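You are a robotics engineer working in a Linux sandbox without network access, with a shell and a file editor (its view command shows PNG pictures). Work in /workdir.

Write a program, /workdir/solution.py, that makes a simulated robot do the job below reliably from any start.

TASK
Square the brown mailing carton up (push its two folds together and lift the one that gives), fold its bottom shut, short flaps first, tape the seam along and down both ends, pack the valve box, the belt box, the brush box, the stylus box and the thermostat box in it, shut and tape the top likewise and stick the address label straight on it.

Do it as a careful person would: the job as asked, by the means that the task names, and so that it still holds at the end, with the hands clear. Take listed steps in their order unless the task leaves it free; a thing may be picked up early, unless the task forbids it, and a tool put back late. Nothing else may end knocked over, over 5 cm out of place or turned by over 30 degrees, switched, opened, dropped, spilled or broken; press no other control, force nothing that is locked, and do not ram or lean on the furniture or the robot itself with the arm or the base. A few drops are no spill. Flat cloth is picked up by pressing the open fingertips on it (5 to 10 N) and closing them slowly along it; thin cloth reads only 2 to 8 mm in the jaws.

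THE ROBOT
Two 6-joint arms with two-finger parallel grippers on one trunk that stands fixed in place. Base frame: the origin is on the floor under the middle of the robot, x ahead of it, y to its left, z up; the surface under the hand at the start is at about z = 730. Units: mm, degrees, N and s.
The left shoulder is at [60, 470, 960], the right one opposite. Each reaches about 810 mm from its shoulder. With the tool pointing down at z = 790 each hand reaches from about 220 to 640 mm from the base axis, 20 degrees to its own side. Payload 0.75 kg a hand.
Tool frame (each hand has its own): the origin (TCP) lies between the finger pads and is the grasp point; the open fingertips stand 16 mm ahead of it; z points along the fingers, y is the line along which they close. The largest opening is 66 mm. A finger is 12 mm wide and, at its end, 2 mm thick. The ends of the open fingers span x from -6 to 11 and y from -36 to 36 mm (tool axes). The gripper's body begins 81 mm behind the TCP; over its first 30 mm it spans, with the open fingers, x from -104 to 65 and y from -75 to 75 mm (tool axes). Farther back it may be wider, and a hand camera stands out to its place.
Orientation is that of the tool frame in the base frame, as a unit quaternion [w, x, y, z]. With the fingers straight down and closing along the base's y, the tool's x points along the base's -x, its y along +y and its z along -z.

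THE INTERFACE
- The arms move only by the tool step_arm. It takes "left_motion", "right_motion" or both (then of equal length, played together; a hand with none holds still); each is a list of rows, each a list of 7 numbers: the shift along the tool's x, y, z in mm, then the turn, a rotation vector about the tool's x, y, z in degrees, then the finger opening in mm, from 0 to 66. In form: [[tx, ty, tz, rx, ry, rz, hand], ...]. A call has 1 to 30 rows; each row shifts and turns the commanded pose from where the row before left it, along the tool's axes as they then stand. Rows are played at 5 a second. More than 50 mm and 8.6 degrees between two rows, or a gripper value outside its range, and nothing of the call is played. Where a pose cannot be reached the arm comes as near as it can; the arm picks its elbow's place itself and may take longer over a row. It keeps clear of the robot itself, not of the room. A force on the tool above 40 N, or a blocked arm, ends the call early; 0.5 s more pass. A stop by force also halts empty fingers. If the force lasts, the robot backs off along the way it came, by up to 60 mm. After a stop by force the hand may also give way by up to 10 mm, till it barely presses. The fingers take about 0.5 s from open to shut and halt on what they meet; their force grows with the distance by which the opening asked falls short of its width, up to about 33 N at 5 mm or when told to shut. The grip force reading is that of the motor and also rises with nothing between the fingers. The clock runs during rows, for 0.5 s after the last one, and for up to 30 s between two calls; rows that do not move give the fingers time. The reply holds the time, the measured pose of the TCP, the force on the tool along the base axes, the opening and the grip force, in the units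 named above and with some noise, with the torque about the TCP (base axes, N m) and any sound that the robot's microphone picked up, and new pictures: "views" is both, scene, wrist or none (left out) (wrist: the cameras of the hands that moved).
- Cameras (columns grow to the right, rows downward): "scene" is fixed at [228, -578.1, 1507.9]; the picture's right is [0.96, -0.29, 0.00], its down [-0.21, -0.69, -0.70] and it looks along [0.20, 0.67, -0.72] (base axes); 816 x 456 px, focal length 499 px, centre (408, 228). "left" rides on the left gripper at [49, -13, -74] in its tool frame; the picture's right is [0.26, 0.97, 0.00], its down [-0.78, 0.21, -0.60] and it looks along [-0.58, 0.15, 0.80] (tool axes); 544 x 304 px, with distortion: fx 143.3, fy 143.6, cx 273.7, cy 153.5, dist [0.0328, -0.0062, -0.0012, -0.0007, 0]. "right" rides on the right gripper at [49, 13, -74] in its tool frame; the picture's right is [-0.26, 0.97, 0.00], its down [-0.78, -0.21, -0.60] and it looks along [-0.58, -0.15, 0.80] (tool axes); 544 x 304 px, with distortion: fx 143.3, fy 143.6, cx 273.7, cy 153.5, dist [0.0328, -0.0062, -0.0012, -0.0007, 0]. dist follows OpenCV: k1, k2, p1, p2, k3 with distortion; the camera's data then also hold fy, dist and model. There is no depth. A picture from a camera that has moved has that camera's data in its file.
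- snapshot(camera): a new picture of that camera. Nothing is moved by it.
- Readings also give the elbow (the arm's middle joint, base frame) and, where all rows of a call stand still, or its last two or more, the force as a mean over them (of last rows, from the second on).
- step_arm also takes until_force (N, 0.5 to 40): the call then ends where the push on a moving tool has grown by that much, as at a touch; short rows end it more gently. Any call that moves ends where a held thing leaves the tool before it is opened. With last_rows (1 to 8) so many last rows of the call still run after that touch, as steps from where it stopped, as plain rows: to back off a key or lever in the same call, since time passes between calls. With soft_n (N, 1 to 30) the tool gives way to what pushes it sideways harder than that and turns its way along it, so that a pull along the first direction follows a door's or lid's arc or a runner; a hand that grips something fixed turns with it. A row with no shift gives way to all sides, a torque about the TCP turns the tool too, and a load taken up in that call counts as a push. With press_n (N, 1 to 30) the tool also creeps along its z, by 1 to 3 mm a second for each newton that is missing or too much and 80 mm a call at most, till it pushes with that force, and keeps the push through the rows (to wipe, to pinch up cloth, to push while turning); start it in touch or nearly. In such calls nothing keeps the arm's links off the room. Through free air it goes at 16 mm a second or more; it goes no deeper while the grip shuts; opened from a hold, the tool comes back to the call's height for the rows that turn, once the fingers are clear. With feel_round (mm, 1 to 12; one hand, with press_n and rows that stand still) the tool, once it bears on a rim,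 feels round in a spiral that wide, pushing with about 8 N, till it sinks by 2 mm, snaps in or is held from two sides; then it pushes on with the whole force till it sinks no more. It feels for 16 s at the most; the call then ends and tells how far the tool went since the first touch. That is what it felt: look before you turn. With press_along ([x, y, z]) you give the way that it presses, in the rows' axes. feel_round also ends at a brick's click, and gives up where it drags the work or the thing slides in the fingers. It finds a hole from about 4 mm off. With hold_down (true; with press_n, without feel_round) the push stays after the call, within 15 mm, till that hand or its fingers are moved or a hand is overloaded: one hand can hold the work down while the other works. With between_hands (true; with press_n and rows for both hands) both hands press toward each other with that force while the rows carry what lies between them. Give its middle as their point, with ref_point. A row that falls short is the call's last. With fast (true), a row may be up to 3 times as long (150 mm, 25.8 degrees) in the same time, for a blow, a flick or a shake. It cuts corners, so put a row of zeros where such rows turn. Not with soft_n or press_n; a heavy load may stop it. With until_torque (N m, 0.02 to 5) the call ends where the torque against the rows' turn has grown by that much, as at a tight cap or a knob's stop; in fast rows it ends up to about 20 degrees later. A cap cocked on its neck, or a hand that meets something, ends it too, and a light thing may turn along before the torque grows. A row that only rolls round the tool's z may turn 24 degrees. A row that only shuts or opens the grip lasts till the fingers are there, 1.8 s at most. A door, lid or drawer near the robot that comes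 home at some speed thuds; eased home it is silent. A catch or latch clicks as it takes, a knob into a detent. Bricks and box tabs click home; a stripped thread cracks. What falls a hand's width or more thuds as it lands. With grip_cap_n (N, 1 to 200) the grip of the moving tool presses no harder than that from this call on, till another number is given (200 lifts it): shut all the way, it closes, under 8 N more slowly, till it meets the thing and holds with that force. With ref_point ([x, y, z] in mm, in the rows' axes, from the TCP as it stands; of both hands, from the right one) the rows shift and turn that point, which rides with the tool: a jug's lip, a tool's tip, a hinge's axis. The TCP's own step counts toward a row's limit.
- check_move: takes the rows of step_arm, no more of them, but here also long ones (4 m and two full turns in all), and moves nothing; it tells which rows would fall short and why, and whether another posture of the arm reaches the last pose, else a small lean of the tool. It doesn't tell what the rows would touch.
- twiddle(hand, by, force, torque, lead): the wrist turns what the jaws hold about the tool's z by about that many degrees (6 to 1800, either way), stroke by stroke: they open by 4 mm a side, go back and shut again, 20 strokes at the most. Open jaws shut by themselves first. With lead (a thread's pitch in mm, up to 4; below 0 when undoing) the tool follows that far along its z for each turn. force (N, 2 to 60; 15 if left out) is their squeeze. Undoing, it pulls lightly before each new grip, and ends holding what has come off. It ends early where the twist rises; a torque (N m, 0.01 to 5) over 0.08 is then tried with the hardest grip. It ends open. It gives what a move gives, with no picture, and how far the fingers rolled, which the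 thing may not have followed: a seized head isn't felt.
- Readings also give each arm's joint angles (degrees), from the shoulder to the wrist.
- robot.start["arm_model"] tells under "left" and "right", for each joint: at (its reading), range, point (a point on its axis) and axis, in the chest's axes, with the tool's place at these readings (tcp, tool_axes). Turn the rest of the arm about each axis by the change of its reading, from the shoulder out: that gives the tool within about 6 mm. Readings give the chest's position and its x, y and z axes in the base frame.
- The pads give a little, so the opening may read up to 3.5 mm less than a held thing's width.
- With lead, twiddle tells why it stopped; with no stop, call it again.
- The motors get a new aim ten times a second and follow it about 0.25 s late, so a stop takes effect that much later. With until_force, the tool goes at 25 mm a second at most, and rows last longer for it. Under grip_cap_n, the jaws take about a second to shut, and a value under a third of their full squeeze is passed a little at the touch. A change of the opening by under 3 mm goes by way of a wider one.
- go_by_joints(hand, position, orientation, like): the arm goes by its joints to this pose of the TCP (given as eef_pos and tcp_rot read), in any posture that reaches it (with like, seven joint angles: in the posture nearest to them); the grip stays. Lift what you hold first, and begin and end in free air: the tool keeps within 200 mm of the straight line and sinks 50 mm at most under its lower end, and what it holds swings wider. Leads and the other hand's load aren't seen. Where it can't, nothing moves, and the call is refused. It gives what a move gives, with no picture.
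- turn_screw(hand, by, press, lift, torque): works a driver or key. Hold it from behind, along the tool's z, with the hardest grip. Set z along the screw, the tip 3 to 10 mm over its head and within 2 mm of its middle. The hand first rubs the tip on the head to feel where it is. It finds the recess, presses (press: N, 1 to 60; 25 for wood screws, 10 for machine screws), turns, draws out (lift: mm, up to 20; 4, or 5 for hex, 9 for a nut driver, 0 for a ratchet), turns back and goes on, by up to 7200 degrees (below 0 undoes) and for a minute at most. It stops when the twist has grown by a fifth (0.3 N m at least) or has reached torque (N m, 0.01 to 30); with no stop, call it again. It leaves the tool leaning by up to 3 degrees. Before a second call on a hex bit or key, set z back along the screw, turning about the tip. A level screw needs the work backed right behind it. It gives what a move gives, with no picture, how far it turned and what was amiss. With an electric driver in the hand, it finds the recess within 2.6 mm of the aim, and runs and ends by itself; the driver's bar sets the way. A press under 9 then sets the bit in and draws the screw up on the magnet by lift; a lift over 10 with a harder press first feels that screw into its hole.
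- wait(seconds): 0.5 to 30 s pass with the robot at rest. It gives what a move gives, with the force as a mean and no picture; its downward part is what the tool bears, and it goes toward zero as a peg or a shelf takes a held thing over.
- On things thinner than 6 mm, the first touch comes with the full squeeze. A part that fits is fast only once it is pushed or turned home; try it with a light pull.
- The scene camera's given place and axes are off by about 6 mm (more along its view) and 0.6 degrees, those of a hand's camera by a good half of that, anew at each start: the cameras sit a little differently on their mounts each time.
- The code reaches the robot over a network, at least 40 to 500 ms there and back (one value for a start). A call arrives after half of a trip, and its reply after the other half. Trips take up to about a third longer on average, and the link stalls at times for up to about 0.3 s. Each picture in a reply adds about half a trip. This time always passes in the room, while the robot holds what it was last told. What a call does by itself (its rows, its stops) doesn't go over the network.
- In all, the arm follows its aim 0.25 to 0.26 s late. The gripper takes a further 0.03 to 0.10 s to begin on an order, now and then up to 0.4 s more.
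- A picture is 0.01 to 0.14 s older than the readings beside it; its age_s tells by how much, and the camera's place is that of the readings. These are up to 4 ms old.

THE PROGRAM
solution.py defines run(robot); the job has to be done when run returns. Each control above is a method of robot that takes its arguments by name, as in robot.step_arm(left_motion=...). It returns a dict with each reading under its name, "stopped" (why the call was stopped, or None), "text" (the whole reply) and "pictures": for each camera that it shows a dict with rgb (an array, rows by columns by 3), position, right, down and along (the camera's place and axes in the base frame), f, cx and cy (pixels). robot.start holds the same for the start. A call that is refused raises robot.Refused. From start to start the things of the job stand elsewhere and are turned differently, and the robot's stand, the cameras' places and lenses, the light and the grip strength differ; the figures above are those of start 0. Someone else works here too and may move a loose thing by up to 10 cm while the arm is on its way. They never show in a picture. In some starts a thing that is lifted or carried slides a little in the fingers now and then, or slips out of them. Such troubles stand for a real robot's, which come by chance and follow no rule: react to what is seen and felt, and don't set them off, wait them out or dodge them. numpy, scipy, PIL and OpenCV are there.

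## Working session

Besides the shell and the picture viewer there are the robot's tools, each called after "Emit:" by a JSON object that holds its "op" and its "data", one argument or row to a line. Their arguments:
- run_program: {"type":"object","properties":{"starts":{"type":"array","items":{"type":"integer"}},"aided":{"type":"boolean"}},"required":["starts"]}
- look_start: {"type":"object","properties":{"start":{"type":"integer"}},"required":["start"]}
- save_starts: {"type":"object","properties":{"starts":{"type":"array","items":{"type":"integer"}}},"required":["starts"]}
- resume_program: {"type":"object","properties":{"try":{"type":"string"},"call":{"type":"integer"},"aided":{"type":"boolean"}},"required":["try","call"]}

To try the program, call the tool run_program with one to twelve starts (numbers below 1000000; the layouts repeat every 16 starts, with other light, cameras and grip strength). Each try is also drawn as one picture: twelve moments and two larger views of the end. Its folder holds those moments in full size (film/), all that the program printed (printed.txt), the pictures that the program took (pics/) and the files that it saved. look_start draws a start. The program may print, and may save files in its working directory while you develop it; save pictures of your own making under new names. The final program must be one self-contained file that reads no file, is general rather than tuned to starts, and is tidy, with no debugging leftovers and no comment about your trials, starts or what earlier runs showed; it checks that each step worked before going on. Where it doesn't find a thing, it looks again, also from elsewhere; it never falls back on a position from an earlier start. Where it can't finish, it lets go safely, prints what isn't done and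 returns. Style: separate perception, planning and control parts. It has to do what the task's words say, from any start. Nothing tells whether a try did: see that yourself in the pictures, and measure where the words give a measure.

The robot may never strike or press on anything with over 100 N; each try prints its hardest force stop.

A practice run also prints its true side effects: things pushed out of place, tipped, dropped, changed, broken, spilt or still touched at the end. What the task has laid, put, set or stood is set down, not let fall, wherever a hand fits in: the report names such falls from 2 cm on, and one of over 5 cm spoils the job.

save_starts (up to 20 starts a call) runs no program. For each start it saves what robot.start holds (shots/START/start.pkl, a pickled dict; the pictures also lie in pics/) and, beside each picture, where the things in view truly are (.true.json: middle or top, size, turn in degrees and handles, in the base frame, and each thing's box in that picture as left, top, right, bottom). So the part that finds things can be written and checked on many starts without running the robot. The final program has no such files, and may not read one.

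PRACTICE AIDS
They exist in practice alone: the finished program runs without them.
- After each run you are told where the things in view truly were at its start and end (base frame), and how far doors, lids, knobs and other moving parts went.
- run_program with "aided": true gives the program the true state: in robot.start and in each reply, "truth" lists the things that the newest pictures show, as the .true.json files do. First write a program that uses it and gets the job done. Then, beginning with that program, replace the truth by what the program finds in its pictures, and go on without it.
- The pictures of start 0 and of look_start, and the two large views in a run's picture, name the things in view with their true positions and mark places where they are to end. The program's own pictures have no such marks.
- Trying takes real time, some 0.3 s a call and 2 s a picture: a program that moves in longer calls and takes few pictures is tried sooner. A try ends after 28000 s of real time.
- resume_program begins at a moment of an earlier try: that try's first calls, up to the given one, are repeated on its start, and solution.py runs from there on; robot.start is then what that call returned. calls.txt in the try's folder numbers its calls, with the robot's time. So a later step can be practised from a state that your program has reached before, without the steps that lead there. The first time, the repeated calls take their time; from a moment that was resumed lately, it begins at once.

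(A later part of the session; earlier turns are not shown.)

```bash
cd /workdir; sed -n 300,600p src/d2_moves.py
```

```text
        def on_flap(end, angle, push):
            c, s = cos_sin(angle)
            radius = np.interp(angle, (-45, 0, 45, 90), (54, 60, 64, 56))
            v, z = (87 - 81 * s, 81 * c - 81 + radius) if angle < 0 else (81.5 - radius * s + 5 * c, radius * c + 5 * s)
            return finger(end, v, z, push * vec(0, end * c, -s), np.interp(angle, (0, 60), (0, 15)))

        def across(z, down=0.0, back=0.0):
            return rim.way((-72, 26, z), pointing(0, 25), 0, vec(0, -back, -down))

        def fold(hand, **holding):
            self.enter(finger, 175, 90, hands=[hand])
            self.both(finger, (175, 13), hands=[hand], speed=20)
            self.body.move(**{hand: [on_flap(HANDS[hand], *step) for step in arc]}, **holding, speed=11)
            self.mark('long')
            if np.linalg.norm(self.body.lag(hand)) > 30 or self.body.lag(hand)[2] < -9:
                raise Trouble('a long flap does not go down')

        arc = (-65, 0), (-45, 0), (-20, 1.5), (0, 2.5), (30, 3), (60, 3.5), (90, 4), (97, 10)
        self.approach(0, left=across(115))
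        self.body.move(left=[across(35), across(-6, 4), across(-8, 15)], speed=10)
        self.mark('across')
        fold('right', left=[across(-8, 15, push * cos_sin(angle)[0]) for angle, push in arc])
        self.body.move(left=[across(30), across(115)])
        fold('left')
        self.body.wait(8)
        self.both(on_flap, (70, 0), (30, 0), speed=15)
        self.both(finger, (90, 100))

    def hold_shut(self, rim):
        """The left hand presses both long flaps down, a finger on either side of the seam."""
        def astride(z, push=0.0):
            return rim.way((-50, 0, z), pointing(-15, 60), 66, -push * Z)

        self.approach(66, left=astride(100))
        self.body.settle('left')
        self.body.move(left=[astride(60), astride(8, 5), astride(6, 12)], speed=10)

    # ---- the boxes ----

    def check_grip(self, hand, width):
        if not -4.5 < self.body.width(hand) - width < 2.5:
            raise Trouble('it does not lie right in the fingers')

    def pick(self, name, box, size, last_look):
        """Takes a box across its width. `size` is the box's as it lies."""
        body, (along, pitch) = self.body, SLOTS[name][2:]

        def grasp(place, height=None):
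            return place.way((along, 0, height or pinch_height(size)), pointing(0, pitch))

        def merit(place):
            above = grasp(place, 180)
            return min(ease('left', grasp(place)), ease('left', above), self.room.gap(above.tcp + GRIPPER @ above.R.T))

        box = max((box.shifted(0, 0, 0, turn=turn) for turn in range(0, 360, 90 if size[0] == size[1] else 180)), key=merit)
        self.approach(min(size[1] + 24, 66), left=grasp(box, 180))
        body.move(left=grasp(box, 62))
        body.settle('left')
        box = last_look(box)
        body.move(left=[grasp(box, size[2] + 8), grasp(box)], speed=12)
        body.move(left=grasp(box).moved(grip=0), still=2)
        self.box_from = grasp(box)
        self.carrying('left', 0.1, points=block((-75, 75), (-30, 30), [45]))
        self.check_grip('left', size[1])
        body.move(left=grasp(box, 180))

    def stow(self, name, size, carton):
        """Sets the held box down in its slot."""
        body, (u, v, along, pitch) = self.body, SLOTS[name]
        slot, turn = carton.shifted(u, v, 11), rx(8 * np.sign(v)) @ rz(180 * (u > 20))

        def over(height):
            return slot.way(turn @ vec(along, 0, pinch_height(size)) + height * Z, turn @ pointing(0, pitch))

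        self.approach(left=over(195))
        body.move(left=over(150))
        body.settle('left')
        body.move(left=over(30), speed=20)
        self.mark(name)
        self.check_grip('left', size[1])
        body.move(left=over(0), speed=8)
        self.box_from = None
        self.carrying('left')
        body.move(left=over(0).moved(grip=min(size[1] + 10, 66)), still=2)
        body.move(left=over(190), speed=25)

    # ---- the tape gun ----

    def on_gun(self, point, pry=0.0):
        """A point of the held gun in the tool's frame, with the hand turned by `pry` beyond the gun."""
        return (point - self.gun_grip) @ rz(pry) @ GUN_TO_TOOL

    def gun_grasp(self, gun):
        """The grasp on the handle, and the gun's place once held: turned a little where the wrist's roll would run out."""
        for twist in sorted(range(-18, 19), key=abs):
            held = gun.shifted(*self.gun_grip, turn=twist).shifted(*-self.gun_grip)
            grasp = held.way(self.gun_grip, GUN_TO_TOOL, at=np.zeros(3))
            q = inverse('right', grasp.tcp, grasp.R)
            if q is not None and q[4] > 0 and abs(q[5] - self.body.arms['right'].offset[5]) < 172:
                return grasp, held
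        raise Trouble('the tape gun is out of reach')

    def tipping(self, grasp, gun):
        """Steps that raise the gun's handle while its roller rests on the table, which spares the grip its weight,
        and steps that then lift the gun."""
        start = q = inverse('right', grasp.tcp, grasp.R)
        steps = [(q, grasp)]
        for share, lift in [(k / 18, 0) for k in range(1, 19)] + [(1, z) for z in (4, 9, 16, 25, 45, 70, 100, 135)]:
            q = vec(*q[:3], start[3] + (86 - start[3]) * share, start[4] + (88 - start[4]) * share, start[5])
            for _ in range(8):
                points, axes, tcp, R = chain('right', q)
                rim = tcp + R @ self.on_gun(GUN_RIM)
                miss = gun.point(*GUN_RIM) - 25 * share * X + (lift + 12 * np.hypot(*R[2, :2])) * Z - rim
                q[:3] += np.degrees(np.linalg.solve(np.cross(axes[:3], rim - points[:3]).T, miss))
            steps.append((q, Way(*forward('right', q))))
        return steps[:19], steps[18:]

    @staticmethod
    def gun_swing(aloft):
        """The postures by way of which the lifted gun goes to work. They keep it on edge, so that it does not pivot in the jaws."""
        rolling = [between(vec(0, -15, 108, 90, -18, aloft[5]), GUN_READY, share) for share in (0, 0.3, 0.55, 1)]
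        for q in rolling:
            q[2] -= np.degrees(np.arcsin(forward('right', q)[1][2] @ GUN_TO_TOOL[2]))
        return [aloft, vec(aloft[0], -15, 108, 90, 70, aloft[5]), *rolling]

    def take_gun(self, gun, last_look):
        body, self.gun_grip = self.body, GUN_GRIP
        grasp, _ = self.gun_grasp(gun)
        self.approach(45, right=grasp.moved(130 * Z))
        body.move(right=grasp.moved(60 * Z))
        body.settle('right')
        grasp, held = self.gun_grasp(last_look())
        body.move(right=[grasp.moved(38 * Z), grasp], speed=12)
        body.move(right=grasp.moved(grip=0), still=2)
        if not 19 < body.width('right') < 27:
            body.move(right=grasp.moved(grip=45), still=2)
            raise Trouble('the handle does not lie right in the fingers')
        tip, lift = self.tipping(grasp, held)
        self.gun_from = held
        self.carrying('right', 0.3)
        body.play({'right': tip[1:]})
        self.carrying('right', 0.45, self.on_gun(GUN_MASS), self.on_gun(GUN_BULK))
        body.play({'right': lift})
        for q in self.gun_swing(lift[-1][0])[1:]:
            body.swing(right=q)
            self.mark('gun')

    def put_gun_back(self):
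        body = self.body
        tip, lift = self.tipping(*self.gun_grasp(self.gun_from))
        for q in self.gun_swing(lift[-1][0])[::-1]:
            body.swing(right=q)
            self.mark('gun')
        body.play({'right': lift[::-1]})
        self.carrying('right', 0.3)
        body.play({'right': tip[::-1]})
        self.gun_from = None
        self.carrying('right')
        body.move(right=body.aim('right').moved(grip=45), still=2)
        body.move(right=body.aim('right').moved(110 * Z), speed=20)

    def tape(self, rim):
        """One strip up the right wall, along the seam and down the left wall, while the left hand holds the carton.
        On the walls the roller's load pries the jaws open. They hold more the wider they are pried, so the hand turns ever further."""
        body, trim = self.body, np.zeros(4)     # corrections to the roller's u, v and z, and to the pry

        def offside(u):
            """Makes up for the gun's giving sideways in the fingers."""
            return np.interp(u, (-94, 56, 94, 126), (3, 1, -6, -5))

        def roller(u, z, lean, down=0.0, pry=0.0):
            wall = -np.sign(u) * (pry > 0)
            pry = wall * (pry + trim[3])
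            c, s = cos_sin(lean + pry)
            return rim.way(trim[:3] + (u, offside(u), z + 1.5), np.array([[s, c, 0], [0, 0, -1], [-c, s, 0]]) @ GUN_TO_TOOL,
                           push=vec(5 * wall, 0, -down), at=self.on_gun(GUN_ROLLER, pry))

        def roll(*specs, speed=5, until=lambda u, z: True, nudge=(0, 0, 0, 0)):
            """Takes the roller through these poses, and nudges it on till it is felt to be there. Gives its height."""
            for _ in range(5):
                body.move(right=[roller(*spec) for spec in specs], speed=speed, turn=4 - 2 * (len(specs[-1]) > 4))
                u, v, z = rim.local(body.where('right', body.aim('right').at).p) - 1.5 * Z
                self.mark(f'{specs[-1]} {u:.0f} {v:.0f} {z:.0f} {trim} {body.width("right")} {body.reply.get("heard")} {body.force("right")} {body.twist("right"):.2f} {body.reply["right_gripper_force"]}')
                trim[1] = np.clip(trim[1] + 0.6 * (offside(specs[-1][0]) - v), -25, 25)
                if until(u, z):
                    return z
                trim[:] += nudge
                specs = specs[-1:]
            raise Trouble('the tape gun does not bear on the carton as it should')

        def press(twist, *spec):
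            roll(spec, until=lambda u, z: body.twist('right') > twist, nudge=(0, 0, 0, 3))

        def aside(z, push=0.0):
            return rim.way((-35, 58, z), pointing(-56, 42), 0, -push * Z)

        ready = roller(180, 50, -6)
        body.swing(right=inverse('right', ready.tcp, ready.R, body.arms['right'].q))
        body.move(right=roller(152, -20, -6))
        body.move(right=roller(142, -44, -3), speed=10)
        body.settle('right', within=3)
        for z, pry in (-44, 6), (-20, 10), (2, 14):
            press(0.88, 126, z, 0, 0, pry)
        trim[3] = 0
        roll((128, 2, -2), (129, 32, -3), until=lambda u, z: z > 25, nudge=(0, 0, 6, 0), speed=7)
        roll((101, 31, 2), until=lambda u, z: u < 106 and body.twist('right') < 0.25, nudge=(-5, 0, 3, 0))
        trim[[0, 2]] = 0
        if roll((99, 18, 4, 9), (60, 18, 4, 9), speed=7) < 0:
            raise Trouble('the tape gun has missed the carton')
        roll((26, 18, 2, 9), speed=8)
        body.move(left=[body.aim('left').moved(25 * Z), aside(30)], speed=15)
        body.move(left=aside(2, 14), speed=8)
        roll((-30, 18, 6, 9), speed=8)
        slip = np.clip(roll((-64, 18, 9, 9), speed=6) - 15, -8, 25)      # how far the gun has slid out of the hand, as felt
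        self.gun_grip = self.gun_grip - slip * X
        self.carrying('right', 0.45, self.on_gun(GUN_MASS), self.on_gun(GUN_BULK))
        roll((-101, 12, 9, 9))
        roll((-102, 16, 12), (-113, 20, 30), (-131, 15, 45), (-139, -5, 50), speed=6,
             until=lambda u, z: u < -130 and z < 2 and body.twist('right') < 0.25, nudge=(-6, 0, -2, 0))
        trim[[0, 2]] = 0
        for z, pry in (-6, 5), (-28, 9), (-50, 13):
            press(0.62, -126, z, 50, 0, pry)
        body.move(right=[roller(-152, -42, 42, 0, 13), roller(-165, 35, 35), roller(-100, 75, 0)], speed=12)
        body.move(left=[aside(30), aside(110)])

    # ---- the label ----

    def take_label(self, label, last_look):
        """Pinches the end that overhangs the feeder and peels the label off. Its first axis points away from that end."""
        def tab(x, z, grip=None):
            return label.way((x - 57, 0, z), pointing(0, 20, 90), grip)

        self.approach(30, right=tab(-30, 90))
        self.body.move(right=tab(-15, 2), speed=20)
        self.body.settle('right')
        last_look()
        self.body.move(right=[tab(14, 2), tab(14, 2, 0)], speed=8, still=2)
        self.body.move(right=[tab(19, 25), tab(29, 55)], speed=4)
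        self.body.move(right=tab(20, 130), speed=12)
        self.mark('peeled')
        self.label_held = True

    def lay_label(self, spot, last_look):
        """Lands the label's free end and rolls it down, so that its middle comes to `spot`."""
        body = self.body

        def pinch(u, z, grip=None):
            return spot.way((u, 0, z), pointing(180, 28, 90), grip)

        def finger(z, push=0.0):
            return spot.way((-20, 0, z), pointing(0, 50), 0, -push * Z)

        self.carrying('right', points=block((-40, 40), (-100, 100), (20, 110)))
        self.approach(right=pinch(19, 130))
        spot = last_look(body.where('right').tcp + HANGING_LABEL @ body.where('right').R.T)
        body.move(right=pinch(19, 78), speed=12)
        body.settle('right')
        self.mark('a')
        body.move(right=pinch(19, 60), speed=3)
        self.label_held = False
        self.mark('b')
        body.move(right=[pinch(-57 + np.sqrt(98 ** 2 - z ** 2), z) for z in (50, 40, 30, 20, 10, 6)], speed=4)
        self.mark('c')
        self.approach(0, left=finger(60))
        body.move(left=[finger(15), finger(4, 8)], speed=8)
        self.mark('d')
        body.move(right=[pinch(41, 7, 6), pinch(41, 7, 6)], still=2)
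        body.move(right=[pinch(72, 10), pinch(95, 40)], speed=4)
        self.carrying('right')
        self.mark('e')
        body.move(left=finger(50), right=pinch(110, 80))

    def rub_label(self, label):
        """Both hands stroke the label from its middle outward, lane by lane; their pulls on the carton cancel."""
        def finger(end, u, v, z, push=0.0):
            return label.way((end * u, v, z), pointing(90 + 90 * end, 47), 0, -push * Z)

        self.enter(finger, 60, 0, 70)
        self.both(finger, (26, 0, 20))
        self.body.settle('left', 'right')
        for v in 0, -26, 26:
            self.both(finger, (26, v, 12), (26, v, 2, 5.5), (50, v, 2, 5.5), (50, v, 12), speed=8)
        self.both(finger, (70, 0, 80))

    def mark(self, name):
        pass

    def begin(self, at, name):
        pass
```

```bash
cd /workdir; cat src/e_job.py
```

```text
# ======================================================================================
# The job: each step looks, acts and checks; one that fails is begun again from a new look
# ======================================================================================

# Joint angles (left, right) from which the hand cameras see the whole table, spread so that they show the joints' offsets.
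SURVEY = [((-12, 11, 129, 89, -40, -38), (53, -3, 123, 52, 31, 21)), ((-11, 15, 105, -28, 72, -33), (61, 16, 99, -17, 64, -82)),
          ((-69, 8, 108, 20, 47, -105), (40, 38, 59, 9, 109, 12)), ((-65, 2, 128, 62, 40, 90), (45, -1, 111, -11, 95, 73)),
          ((-58, 18, 99, 16, 106, 66), (19, 2, 135, -84, -27, 46)), ((-40, 29, 77, -17, 68, 136), (3, 12, 107, 20, 68, 58)),
          ((-25, 0, 100, 0, 80, 0), (5, 0, 100, 0, 80, 0))]
VIEWPOINTS = [(0, 320, 57), (20, 280, 68), (-15, 360, 50)]      # aside, distance, pitch
END_ON = [(35, 270, 45), (25, 300, 52), (40, 240, 45)]
RAISED = dict(left=0, right=0, near=0, far=0)


class Undone(Trouble):
    """The work of an earlier step has to be done again."""

    def __init__(self, why, step):
        super().__init__(why)
        self.step = step


class Job:
    def __init__(self, robot):
        self.body = Body(robot)
        self.eyes = Eyes(self.body)
        self.room = Room({})
        self.moves = Moves(self.body, self.room)
        self.carton, self.form, self.views = None, {}, []
        self.doubts = []        # the places and forms that the carton may have, if a move on it has not been checked
        self.packed = set()
        self.failures = 0       # of the step in hand

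    # ---- looking ----

    def survey(self):
        body, views = self.body, []
        for hand in SIDE:
            body.anchor(hand)
        for shift in np.zeros(6), vec(-5, -6, 0, 0, 8, 15):
            for left, right in SURVEY:
                body.swing(0, left=left + shift, right=right + shift)
                body.wait(0.5)
                views += self.eyes.shoot('left', 'right')
            body.swing(**PARK)
            views += self.eyes.shoot('scene')
            things = self.eyes.calibrate(views)
            if things:
                break
        else:
            raise Trouble('not all things of the job are to be seen')
        for hand in SIDE:
            body.arms[hand].offset = self.eyes.rigs[hand][:6].copy()
            body.anchor(hand)
        self.room.things, self.doubts = things, [(things[FLAT], {})]

    def expect(self, place, form):
        self.carton, self.form = place, form
        shape = carton_shape(form)
        self.room.carton = (place, shape.low, shape.high)

    def intend(self, place=None, **angles):
        """Notes where the next move is to take the carton, and which of its angles it is to change."""
        self.doubts = [(place or self.carton, {**self.form, **angles})] + [(self.carton, self.form)] * (place is not None)

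    def see_carton(self, good=lambda form: True, viewpoints=VIEWPOINTS, hands=tuple(HANDS)):
        """Finds the carton, from ever new viewpoints till it is seen to be `good`, and tells whether it is."""
        options, found = self.doubts or [(self.carton, self.form)], False
        self.expect(*options[0])
        for k, viewpoint in enumerate(viewpoints):
            height = self.room.carton[2][2]
            self.moves.gaze(*viewpoint, **{hand: self.carton.point(60 * HANDS[hand], 0, 0.6 * height) for hand in hands})
            self.views = self.eyes.shoot(*hands)
            seen = self.eyes.likeliest(self.views, options, 60 + 50 * k, 20 + 12 * k)
            if seen:
                (place, angles), form = seen
                self.expect(place, {**form, 'skew': angles['skew']} if angles.get('skew', 90) < 70 else {})
                self.doubts, found = [], True
                if good(angles):
                    return True
        if not found:
            raise Trouble('the carton is not to be seen as it should be')
        return False

    def see(self, hand, shape, reach=120, turn=45):
        """Finds a thing anew with one hand's camera."""
        guess = self.room.things[shape]
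        for viewpoint in VIEWPOINTS:
            self.moves.gaze(*viewpoint, **{hand: guess.origin})
            place = self.eyes.find(self.eyes.shoot(hand), shape, guess, reach, turn)
            if place:
                self.room.things[shape] = place
                return place
        raise Trouble('it is not to be seen')

    def last_look(self, shape, place, *cameras):
        """Just before a first touch: the thing's place as seen from close by, if it still is about where it was."""
        seen = self.eyes.confirm(self.eyes.shoot(*cameras), shape, place)
        if seen is None:
            raise Trouble('it has been moved')
        return seen

    @property
    def rim(self):
        return self.carton.shifted(0, 0, self.form['rim'])

    @property
    def upright(self):
        return self.form.get('rim') == FOOT_RIM

    # ---- the steps ----

    def clear_flat(self):
        """Draws the flat carton to where both hands have room at its folds."""
        spot = self.room.choose(SQUARING)
        for slack in 11, 11, 14, 18:
            if self.room.shortfall(SQUARING, self.carton, spot) < slack:
                return
            self.intend(spot)
            self.moves.slide_flat(self.carton, spot, lambda: self.last_look(FLAT, self.carton, *HANDS))
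            self.see_carton()
        raise Trouble('the flat carton does not come to a free place')

    def square(self):
        if not self.form:
            self.clear_flat()
        skew = self.form.get('skew', 90)
        if skew > 12:
            flat = self.carton.shifted(78 - 80 * cos_sin(skew)[1], 0, 0) if self.form else self.carton
            self.intend(flat.shifted(-110, 0, 0), skew=0)
            self.doubts.append((flat.shifted(-50, 0, 0), dict(skew=40)))
            self.moves.square_up(flat, 90 - skew, lambda: self.last_look(FLAT, flat, *HANDS))
            if not self.see_carton(lambda form: form.get('skew', 90) <= 12):
                raise Trouble('the carton has not stayed square')

    def stand(self):
        if 'rim' not in self.form:
            if self.form.get('skew', 90) > 15:
                raise Undone('the carton has fallen flat', self.square)
            goal = self.room.choose(PACKING)
            self.intend(goal, rim=HEAD_RIM, skew=0, **RAISED)
            self.moves.stand_on_head(self.carton, goal)
            if not self.see_carton(lambda form: 'rim' in form):
                raise Trouble('the carton does not stand')

    def bring(self, station):
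        """Moves the standing carton to where the next work can be done. A tube with no flap folded is limp and is spared that."""
        goal, limp = self.room.choose(station), not self.upright and self.form['left'] == 0
        for slack in 10, 15, 25:
            if self.room.shortfall(station, self.carton, goal) < slack + 15 * limp:
                return
            self.intend(goal, skew=0)
            self.moves.carry(self.carton, goal, self.upright)
            self.see_carton()
        raise Trouble('the carton does not come to its place')

    def flare(self):
        self.bring(PACKING)
        folded = self.form['near'] > 0
        angle = 95 if self.upright or folded else 62
        self.intend(near=-0.55 * angle, far=-0.55 * angle)
        self.moves.flare_long_flaps(self.rim, angle, folded)
        if not self.see_carton(lambda form: max(form['near'], form['far']) < 0):
            raise Trouble('a flap has not stayed open')

    def fold_short(self):
        self.bring(PACKING)
        self.intend(left=90, right=90)
        self.moves.fold_short_flaps(self.rim, self.upright)
        self.see_carton()

    def fold_long(self):
        self.bring(PACKING)
        self.intend(near=51, far=51)
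        try:
            self.moves.fold_long_flaps(self.rim, self.upright)
        except Trouble as trouble:
            raise Undone(trouble, self.flare if self.failures % 2 else self.fold_long)
        self.see_carton()

    def tape(self):
        self.bring(TAPING)
        self.intend()
        self.moves.hold_shut(self.rim)
        self.moves.mark('held')
        self.check_shut()
        gun = self.see('right', GUN)
        self.moves.take_gun(gun, lambda: self.last_look(GUN, gun, 'right'))
        self.moves.tape(self.rim)
        self.moves.park('left')
        self.moves.put_gun_back()
        self.intend(near=90, far=90)
        if not self.see_carton(lambda form: self.eyes.taped(self.views, self.rim) > 0.7, END_ON):
            self.form.update(near=51, far=51)
            raise Trouble('the tape does not cover the seam and its ends')

    def check_shut(self):
        """With the left hand on the long flaps: both have to lie flat. One that stands up has shoved the carton aside."""
        for viewpoint in VIEWPOINTS:
            self.moves.gaze(*viewpoint, right=self.rim.point(60, 0, -40))
            seen = self.eyes.carton(self.eyes.shoot('right'), {**self.form, 'near': 90, 'far': 90}, self.carton, 20, 10)
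            if seen and min(seen[1]['near'], seen[1]['far']) > 45 and seen[0].gap(self.carton) < 18:
                return self.expect(self.carton.toward(seen[0], 0.7), self.form)
        raise Undone('a long flap does not lie flat', self.fold_long)

    def turn_over(self):
        if not self.upright:
            goal = self.room.choose(PACKING)
            self.intend(goal, rim=FOOT_RIM, skew=0, **RAISED)
            self.moves.turn_over(self.carton, goal)
            if not self.see_carton(lambda form: form['rim'] == FOOT_RIM):
                raise Trouble('the carton is still upside down')

    def pack(self, name):
        if name in self.packed:
            return
        shape, size = BOX_SHAPES[name], BOXES[name]
        self.bring(PACKING)
        box = self.see('left', shape)
        self.moves.pick(name, box, size, lambda place: self.last_look(shape, place, 'left'))
        self.moves.stow(name, size, self.carton)
        del self.room.things[shape]
        self.packed.add(name)

    def label(self):
        def spot(hanging):
            self.see_carton(hands=['left'])
            self.moves.label_held = self.eyes.shows(self.views, LABEL.paint, hanging)
            if not self.moves.label_held:
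                raise Trouble('the label is not in the fingers')
            return self.rim.shifted(*LABEL_SPOT)

        if not self.moves.label_held:
            if self.failures and self.see_label():
                return
            self.bring(PACKING)
            label = self.see('right', LABEL)
            self.moves.take_label(label, lambda: self.last_look(LABEL, label, 'right'))
        self.moves.lay_label(self.rim.shifted(*LABEL_SPOT), spot)

    def see_label(self):
        """The label's place on the carton, or None."""
        def find():
            return self.eyes.find(self.views, LABEL, self.rim.shifted(*LABEL_SPOT), 60, 40)

        return find() if self.see_carton(lambda form: find()) else None

    def rub(self):
        label = self.see_label()
        if label is None:
            raise Undone('the label is not on the carton', self.label)
        self.moves.rub_label(label)
        label = self.see_label()
        if label is None or abs(wrap(label.yaw - self.carton.yaw, 180)) > 6:
            raise Trouble('the label does not lie straight')

    def steps(self):
        def shutting(side):
            return [(f'fold the short {side} flaps', self.fold_short), (f'fold the long {side} flaps', self.fold_long),
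                    (f'tape the {side}', self.tape)]

        return [('find the things', self.survey), ('square the carton up', self.square), ('stand it on its top flaps', self.stand),
                ('spread the long bottom flaps', self.flare), *shutting('bottom'),
                ('turn the carton over', self.turn_over), ('spread the long top flaps', self.flare),
                *((f'pack the {name} box', partial(self.pack, name)) for name in BOXES),
                ('see the packed carton', self.see_carton), *shutting('top'), ('stick the label on', self.label),
                ('rub the label down', self.rub), ('clear the hands', self.moves.park)]

    # ---- running the steps ----

    def run(self, at=0):
        """Goes through the steps, and gives the names of those that are left undone."""
        steps = self.steps()
        tries = [0] * len(steps)
        while at < len(steps):
            (name, step), self.failures = steps[at], tries[at]
            self.moves.begin(at, name)
            try:
                if self.doubts:
                    self.see_carton()
                step()
                at += 1
            except (Trouble, self.body.robot.Refused) as trouble:
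                print(f'Trouble with "{name}": {trouble}')
                self.moves.let_go()
                tries[at] += 1
                if tries[at] == 4:
                    break
                if isinstance(trouble, Undone):
                    at = max(k for k in range(at + 1) if steps[k][1] == trouble.step)
        return [name for name, _ in steps[at:]]


def run(robot):
    undone = Job(robot).run()
    print('Not done: ' + ', '.join(undone) if undone else 'The carton is packed, taped and labelled.')
```

```bash
cd /workdir; cat src/c2_eyes.py src/d1_layout.py
```

```text
# ======================================================================================
# Perception, part 2: the things of the job. Their frames lie on the table unless told otherwise
# ======================================================================================

BOXES = {'valve': (104, 38, 38), 'belt': (84, 55, 24), 'brush': (66, 42, 28), 'stylus': (50, 36, 22), 'thermostat': (46, 46, 32)}
BOX_PAINTS = {'valve': 'red', 'belt': 'blue', 'brush': 'green', 'stylus': 'yellow', 'thermostat': 'orange'}
BOX_SHAPES = {name: Shape(BOX_PAINTS[name] + ' white', [block((-0.5, 0.5), (-0.5, 0.5), (0, 1)) * size], step=5)
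              for name, size in BOXES.items()}

TABLE = Shape('table', [block((0, 700), (-1170, 0), (-0.2, 0))], step=16)
BOARD = Shape('card', [block((-100, 100), (-150, 150), (0, 9))])
LABEL = Shape('white', [block((-57, 57), (-38, 38), (0, 0.3))], step=6)
GUN = Shape('red orange', [drum(38, 11, 52, (4, 54)), block((-155, -25), (-28.5, -6.5), (14, 44))], step=6)
FLAT = Shape('card', [wedge((-50, 50), (-189.5, 0, 7), (190.5, 7, 12.5)), block((-186, 27), (-131, 131), (0, 3)),
                      wedge((-128, 128), (-187, 4.5, 7.5), (-33, 9.5, 12.5)), block((-27, 187), (-131.5, 131.5), (9.5, 12.5)),
                      wedge((-128, 128), (33, 1, 4), (187, 6, 9))])

# The erected carton: u runs along its length from its left end to its right one. The rims are the long flaps' hinges.
HEAD_RIM, FOOT_RIM = 182.0, 103.0
CARTON_PAINT = 'card orange'
SPREADS = {'skew': 20, 'near': 90, 'far': 90}


def lying(skew):
    """The opened carton on its front wall, with the end walls leaning to the right by this angle."""
    c, s = cos_sin(skew)
    return [np.vstack([block((shift - 112, shift + 112), (-130, 130), [z]) for shift, z in ((-80 * s, 0), (80 * s, 3 + 163 * c))])]


def standing(rim, skew, left, right, near, far):
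    """The carton on its top flaps or on its bottom. The upper flaps are at 0 degrees when upright and at 90 when shut."""
    c, s = cos_sin(skew)
    along, across = 113 * X, 83 * vec(s, c, 0)
    solids = [np.array([a * along + b * across + z * Z for a in (-1, 1) for b in (-1, 1) for z in (0, rim)])]
    for angle, middle, hinge in (left, -along, across), (right, along, across), (near, -across, along), (far, across, along):
        inward = unit(cross(Z, hinge)) * -np.sign(cross(Z, hinge) @ middle)
        c, s = cos_sin(angle)
        solids.append(np.array([middle + rim * Z + a * hinge + b * (c * Z + s * inward) + t * (c * inward - s * Z)
                                for a in (-0.97, 0.97) for b in (0, 79) for t in (0, 3)]))
    return solids


def carton_solids(**form):
    return standing(**form) if 'rim' in form else lying(**form)


def carton_shape(form):
    """The carton's shape for its form: no entry when flat, only the skew when opened, and all angles when it stands."""
    return Shape(CARTON_PAINT, carton_solids(**form)) if form else FLAT


class Eyes:
    """Takes pictures, calibrates the arms and cameras on them, and finds things in them."""

    def __init__(self, body):
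        self.body, self.table = body, None
        self.rigs = {camera: np.zeros(len(spread)) for camera, spread in RIG_SPREAD.items()}
        self.casts = {camera: np.zeros(2) for camera in RIG_SPREAD}

    def shoot(self, *cameras):
        views = [View(camera, self.body.robot.snapshot(camera=camera)['pictures'][camera], self.body.reply) for camera in cameras]
        return self.correct(views)

    def correct(self, views):
        for view in views:
            view.cast, view.table = self.casts[view.camera], self.table
            view.adjust(self.rigs[view.camera])
        return views

    @staticmethod
    def match(views, shape, guess, reach=110, turn=35):
        """The best place for the shape near the guess, the share of its outline that fits there, and how many points do."""
        size = max(np.linalg.norm(hull.points[:, :2], axis=1).max() for hull in shape.solids)
        step, results = np.clip(size / 7, 7, 15), []
        for widely in False, True:
            start = search(views, shape, guess, reach, turn, step) if widely else guess
            things = {shape: search(views, shape, start, step, min(turn, np.degrees(3 * step / size)), step / 3)}
            fit(views, things, (6, 4, 3, 2))
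            results.append((things[shape], *agreement(views, shape, things[shape])))
            if results[-1][1] > 0.75 and results[-1][2] > 25:
                break
        return max(results, key=lambda result: result[1] * result[2])

    def find(self, views, shape, guess, reach=110, turn=35, share=0.5):
        place, fitting, count = self.match(views, shape, guess, reach, turn)
        return place if fitting >= share and count >= 14 else None

    def carton(self, views, form, guess, reach, turn):
        """The carton's place and angles, given those to be expected, and how well they fit; None if the pictures don't show it so."""
        place = self.match(views, carton_shape(form), guess, reach, turn)[0]
        if form:
            place, form = moulded(views, CARTON_PAINT, carton_solids, place, form, {k: SPREADS[k] for k in SPREADS if k in form})
        shape = carton_shape(form)
        things = {shape: place}
        fit(views, things, (3, 2))
        fitting, count = agreement(views, shape, things[shape])
        return (things[shape], form, fitting) if fitting >= 0.55 and count >= 40 else None

    def likeliest(self, views, options, reach, turn):
        """Of several (place, form) that the carton may have, the best fitting: its place and angles as seen, and the form."""
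        found = []
        for guess, form in options:
            seen = self.carton(views, form, guess, reach, turn)
            if seen:
                found.append((seen[2] + 0.08 * (form is options[0][1]), seen[:2], form))
                if seen[2] > 0.72:
                    break
        return max(found, key=lambda f: f[0])[1:] if found else None

    def confirm(self, views, shape, place):
        """The place refined on these pictures, or None if they show that the thing is not about there."""
        seen, fitting, count = self.match(views, shape, place, 12, 6)
        return seen if fitting >= 0.3 and seen.gap(place, min(shape.high[0], 120)) < 14 else None

    @staticmethod
    def shows(views, paint, points):
        """Whether these points, as far as they are in view, have this colour."""
        return sum(sample(view.paint(paint), view.project(points)).sum() for view in views) >= 0

    @staticmethod
    def taped(views, rim):
        """The least share, of the seam and of 35 mm down each end, that is seen to have the tape's deeper colour."""
        path = np.array([s for s in range(-148, 149, 4) if abs(abs(s) - 113.5) > 7], float)
        on_top = np.abs(path) < 113.5
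        points = rim.origin + np.stack([path.clip(-113.5, 113.5), 0 * path, np.minimum(115 - np.abs(path), 1.5)], 1) @ rim.R.T
        normals = np.where(on_top[:, None], Z, np.sign(path)[:, None] * rim.R[:, 0])
        seen, taped = np.zeros((2, len(path)), bool)
        for view in views:
            pixels, sight = view.project(points + np.multiply.outer([-50, 0, 50], rim.R[:, 1])[:, None]), view.pose[0] - points
            clear = (sample(view.clear, pixels[1]) > 0.99) & ((sight * normals).sum(1) > 0.2 * np.linalg.norm(sight, axis=1))
            near, middle, far = np.linalg.norm(sample(view.chroma().astype(np.float32), pixels), axis=2)
            seen |= clear
            taped |= clear & (middle > np.maximum(near, far) + 0.1)
        return min(taped[part].sum() / max(seen[part].sum(), 3) for part in (on_top, path < -113.5, path > 113.5))

    def calibrate(self, views):
        """Works out the joint offsets and camera mounts together with the places of all things. None if one is missing."""
        self.casts = {camera: colour_cast([view for view in views if view.camera == camera]) for camera in self.rigs}
        self.correct(views)
        left, right = ([view for view in views if view.camera == hand] for hand in SIDE)
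        things = {FLAT: search(views, FLAT, Place((400, -40, TABLE_Z), -92), 160, 45, 22),
                  TABLE: search(views, TABLE, Place((240, 567, TABLE_Z), 0), 130, 0, 20)}
        fit(views, things, (20, 16, 12, 8, 6, 4), self.rigs)
        self.correct(views)
        table = things[TABLE]
        things[LABEL] = self.find(right, LABEL, table.shifted(340, -840, 75), 130, 45, 0.4)
        things[GUN] = self.find(right, GUN, table.shifted(220, -990, 0), 140, 60, 0.4)
        for shape in BOX_SHAPES.values():
            things[shape] = self.find(left, shape, table.shifted(210, -200, 9), 190, 90, 0.4)
        if None in things.values():
            return None
        middle = np.mean([things[shape].point(0, 0, -9) for shape in BOX_SHAPES.values()], axis=0)
        things[BOARD] = self.match(views, BOARD, Place(middle, things[BOX_SHAPES['valve']].yaw + 90), 25, 10)[0]
        fit(views, things, (5, 3, 2, 2), self.rigs)
        self.table = things[TABLE]
        self.correct(views)
        return things if min(agreement(side, FLAT, things[FLAT])[0] for side in (left, right)) > 0.5 else None
# ======================================================================================
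# Planning, part 1: where on the table the carton is worked on
# ======================================================================================

def ring(us, vs, z):
    """Points about 25 mm apart round a level rectangle."""
    along, across = (np.linspace(*ends, 2 + int(ends[1] - ends[0]) // 25) for ends in (us, vs))
    return np.vstack([block(along, vs, [z]), block(us, across, [z])])


class Station:
    """What a part of the job asks of the carton's place, in the carton's frame: the points that carton and hands
    sweep, those that need the table under them, and the places that the wrists must reach."""

    def __init__(self, x, y, yaw, swept, resting, wrists):
        self.wish, self.swept, self.resting, self.wrists = Place((x, y, TABLE_Z), yaw), np.vstack(swept), resting, wrists


SQUARING = Station(380, -80, -90,
                   [ring((-215, 190), (-131, 131), 0), ring((-302, -190), (-31, 31), 18), ring((-345, -190), (-75, 75), 55),
                    ring((190, 225), (-31, 31), 5), ring((190, 309), (-50, 50), 58), ring((190, 327), (-75, 75), 90)],
                   block((-190, 190), (-85, 85), [0]), [('right', (-30, 0, 310))])
PACKING = Station(360, 55, -76,
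                  [ring((-150, 140), (-90, 90), 0), ring((-200, 113), (-90, 90), 30), ring((113, 285), (-109, -43), 40),
                   ring((113, 333), (-112, 57), 65), ring((-293, 250), (-50, 50), 72), ring((-113, 113), (-152, 152), 95)],
                  block((-60, 60), (-70, 70), [0]), [('right', (99, -58, 440)), ('left', (6, 0, 400)), ('left', (-149, 175, 400))])
TAPING = Station(385, -30, -57,
                 [ring((-125, 125), (-90, 90), 0), ring((-165, 165), (-35, 35), 55), ring((165, 260), (-35, 35), 92),
                  ring((-281, -165), (-25, 25), 70), ring((-240, 230), (-50, 50), 92)],
                 np.vstack([block((-113, 113), [0], [0]), block((-60, 60), (-80, 80), [0])]),
                 [('right', (-257, -193, 280)), ('left', (-125, 191, 380)), ('right', (262, 0, 320))])


def distance(points, place, low, high):
    """How far points lie outside a block; negative inside it."""
    beyond = np.maximum(low - place.local(points), place.local(points) - high)
    return np.linalg.norm(np.maximum(beyond, 0), axis=-1) + np.minimum(beyond.max(-1), 0)


GRIPPER = np.vstack([block((-6, 11), (-35, 0, 35), [16]), block((-15, 15), (-75, 0, 75), (-111, -81)),
                     block((-104, -60), (-21, 21), (-128, -92)), block([65], (-25, 25), (-111, -66)),
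                     block((-28, 28), (-28, 28), (-140, -190, -235))])


class Room:
    """The table and what stands on it: `things` maps shapes to places, `carton` is the block that the carton fills."""

    def __init__(self, things):
        self.things, self.carton = things, None
        self.carried = {hand: np.zeros((0, 3)) for hand in SIDE}

    def blocks(self):
        things = self.things
        return [(Place(TABLE_Z * Z, 0), (-400, -700, -100), (175, 700, 103)),       # the robot's stand
                (things[TABLE], (415, -820, -50), (700, -200, 60)),                 # the cluttered back of the table
                (things[TABLE], (490, -820, -50), (700, -390, 290)),
                (things[TABLE], (208, 3, -50), (700, 110, 900)),                    # the partition at its left end
                (things[LABEL], (-36, -60, -120), (86, 60, 3)), (things[LABEL], (-57, -38, -20), (0, 38, 3)),
                (things[GUN], (-14, -62, -50), (153, 63, 56)), (things[GUN], (-157, -29, -50), (0, -6, 44)),
                (things[BOARD], (-100, -150, -50), (100, 150, 9)),
                *((things[shape], vec(*BOXES[name]) * (-0.5, -0.5, -1), vec(*BOXES[name]) * (0.5, 0.5, 1))
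                  for name, shape in BOX_SHAPES.items() if shape in things)]

    def strain(self, station, origins, yaw):
        """For an array of origins: by how much the station lacks room, table and reach there."""
        def spread(points):
            return origins[:, None] + np.asarray(points, float) @ rz(yaw).T

        swept = spread(station.swept)
        lacks = [20 - distance(swept, *solid).min(1) for solid in self.blocks()]
        lacks.append(-self.things[TABLE].local(spread(station.resting))[..., 0].min(1))
        lacks += [0.6 * (np.linalg.norm(spread([wrist])[:, 0] - shoulder(hand), axis=1) - 545) for hand, wrist in station.wrists]
        return np.linalg.norm(np.maximum(lacks, 0), axis=0)

    def choose(self, station):
        """The place near the wished one that suits the station best."""
        wish = best = station.wish
        for step in (24, 8, 3):
            span = np.arange(-3, 4) * step
            origins, options = best.origin + block(span, span, [0]), []
            for turned in best.yaw + span / 6:
                cost = (self.strain(station, origins, turned) ** 2 + (np.linalg.norm(origins - wish.origin, axis=1) / 10) ** 2
                        + ((turned - wish.yaw) / 1.5) ** 2)
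                options.append((cost.min(), Place(origins[cost.argmin()], turned)))
            best = min(options, key=lambda option: option[0])[1]
        return best

    def shortfall(self, station, place, best):
        """By how much the place is worse than the best one."""
        here, there = (self.strain(station, p.origin[None], p.yaw)[0] for p in (place, best))
        return here - there

    def detour(self, flat, goal):
        """The place by way of which the flat carton slides to the goal with the least rubbing on other things."""
        def cost(via):
            path = [a.toward(b, share) for a, b in ((flat, via), (via, goal)) for share in np.linspace(0.1, 1, 8)]
            points = np.array([place.origin + ring((-190, 190), (-131, 131), 4) @ place.R.T for place in path])
            rubbing = sum((np.maximum(10 - distance(points, *solid).min(1), 0) ** 2).sum() for solid in self.blocks())
            return rubbing + flat.gap(via) + via.gap(goal)

        middle = flat.toward(goal, 0.5)
        return min((Place(middle.origin + shift, flat.toward(goal, share).yaw)
                    for shift in block((0, -25, -50, 20), (0, 25, 50, 80, -25), [0]) for share in (0.5, 0.1, 1)), key=cost)

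    def gap(self, points):
        return min(points[:, 2].min() - TABLE_Z, *(distance(points, *solid).min() for solid in self.blocks() + [self.carton] if solid))

    def leeway(self, moving, **joints):
        """How near the moving arms come to anything, the other arm included, in this posture."""
        clouds = {}
        for hand, q in joints.items():
            points, _, tcp, R = chain(hand, q)
            forearm = np.linspace(points[2], points[3], 5) - 30 * Z
            clouds[hand] = np.vstack([tcp + np.vstack([GRIPPER, self.carried[hand]]) @ R.T, forearm])
        return min(self.gap(np.vstack([clouds[hand] for hand in moving])),
                   np.linalg.norm(clouds['left'][:, None] - clouds['right'], axis=2).min() - 15)

    def route(self, starts, goals):
        """The legs of a swing that keeps clear: straight if that will do, else with the arms raised on the way."""
        def posture(a, b, share):
            return {**starts, **{hand: between(a[hand], b[hand], share) for hand in goals}}

        def raised(joints, by):
            return {hand: np.maximum(joints[hand] - vec(0, by, 0, 0, 0, 0), JOINT_LOW + 20 * vec(0, 1, 0, 0, 0, 0)) for hand in goals}

        def spare(joints):
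            """The leeway beyond what is asked, which grows with the distance from the swing's ends."""
            asked = (leeway + 0.25 * min(np.linalg.norm(forward(hand, joints[hand])[0] - forward(hand, end[hand])[0]) for hand in goals)
                     for end, leeway in ends)
            return self.leeway(goals, **joints) - min(42, *asked)

        ends, options = [(end, self.leeway(goals, **end)) for end in (starts, {**starts, **goals})], []
        for first, last in (0, 0), (12, 0), (0, 12), (15, 15), (30, 10), (10, 30), (30, 30), (45, 45):
            legs = [raised(starts, first)] * (first > 0) + [raised(goals, last)] * (last > 0) + [goals]
            options.append((min(spare(posture(a, b, share)) for a, b in zip([starts] + legs, legs)
                                for share in np.linspace(0, 1, 3 + int(max(np.abs(b[h] - a[h]).max() for h in goals) / 8))), legs))
            if options[-1][0] >= -5:
                break
        return max(options, key=lambda option: option[0])[1]
```

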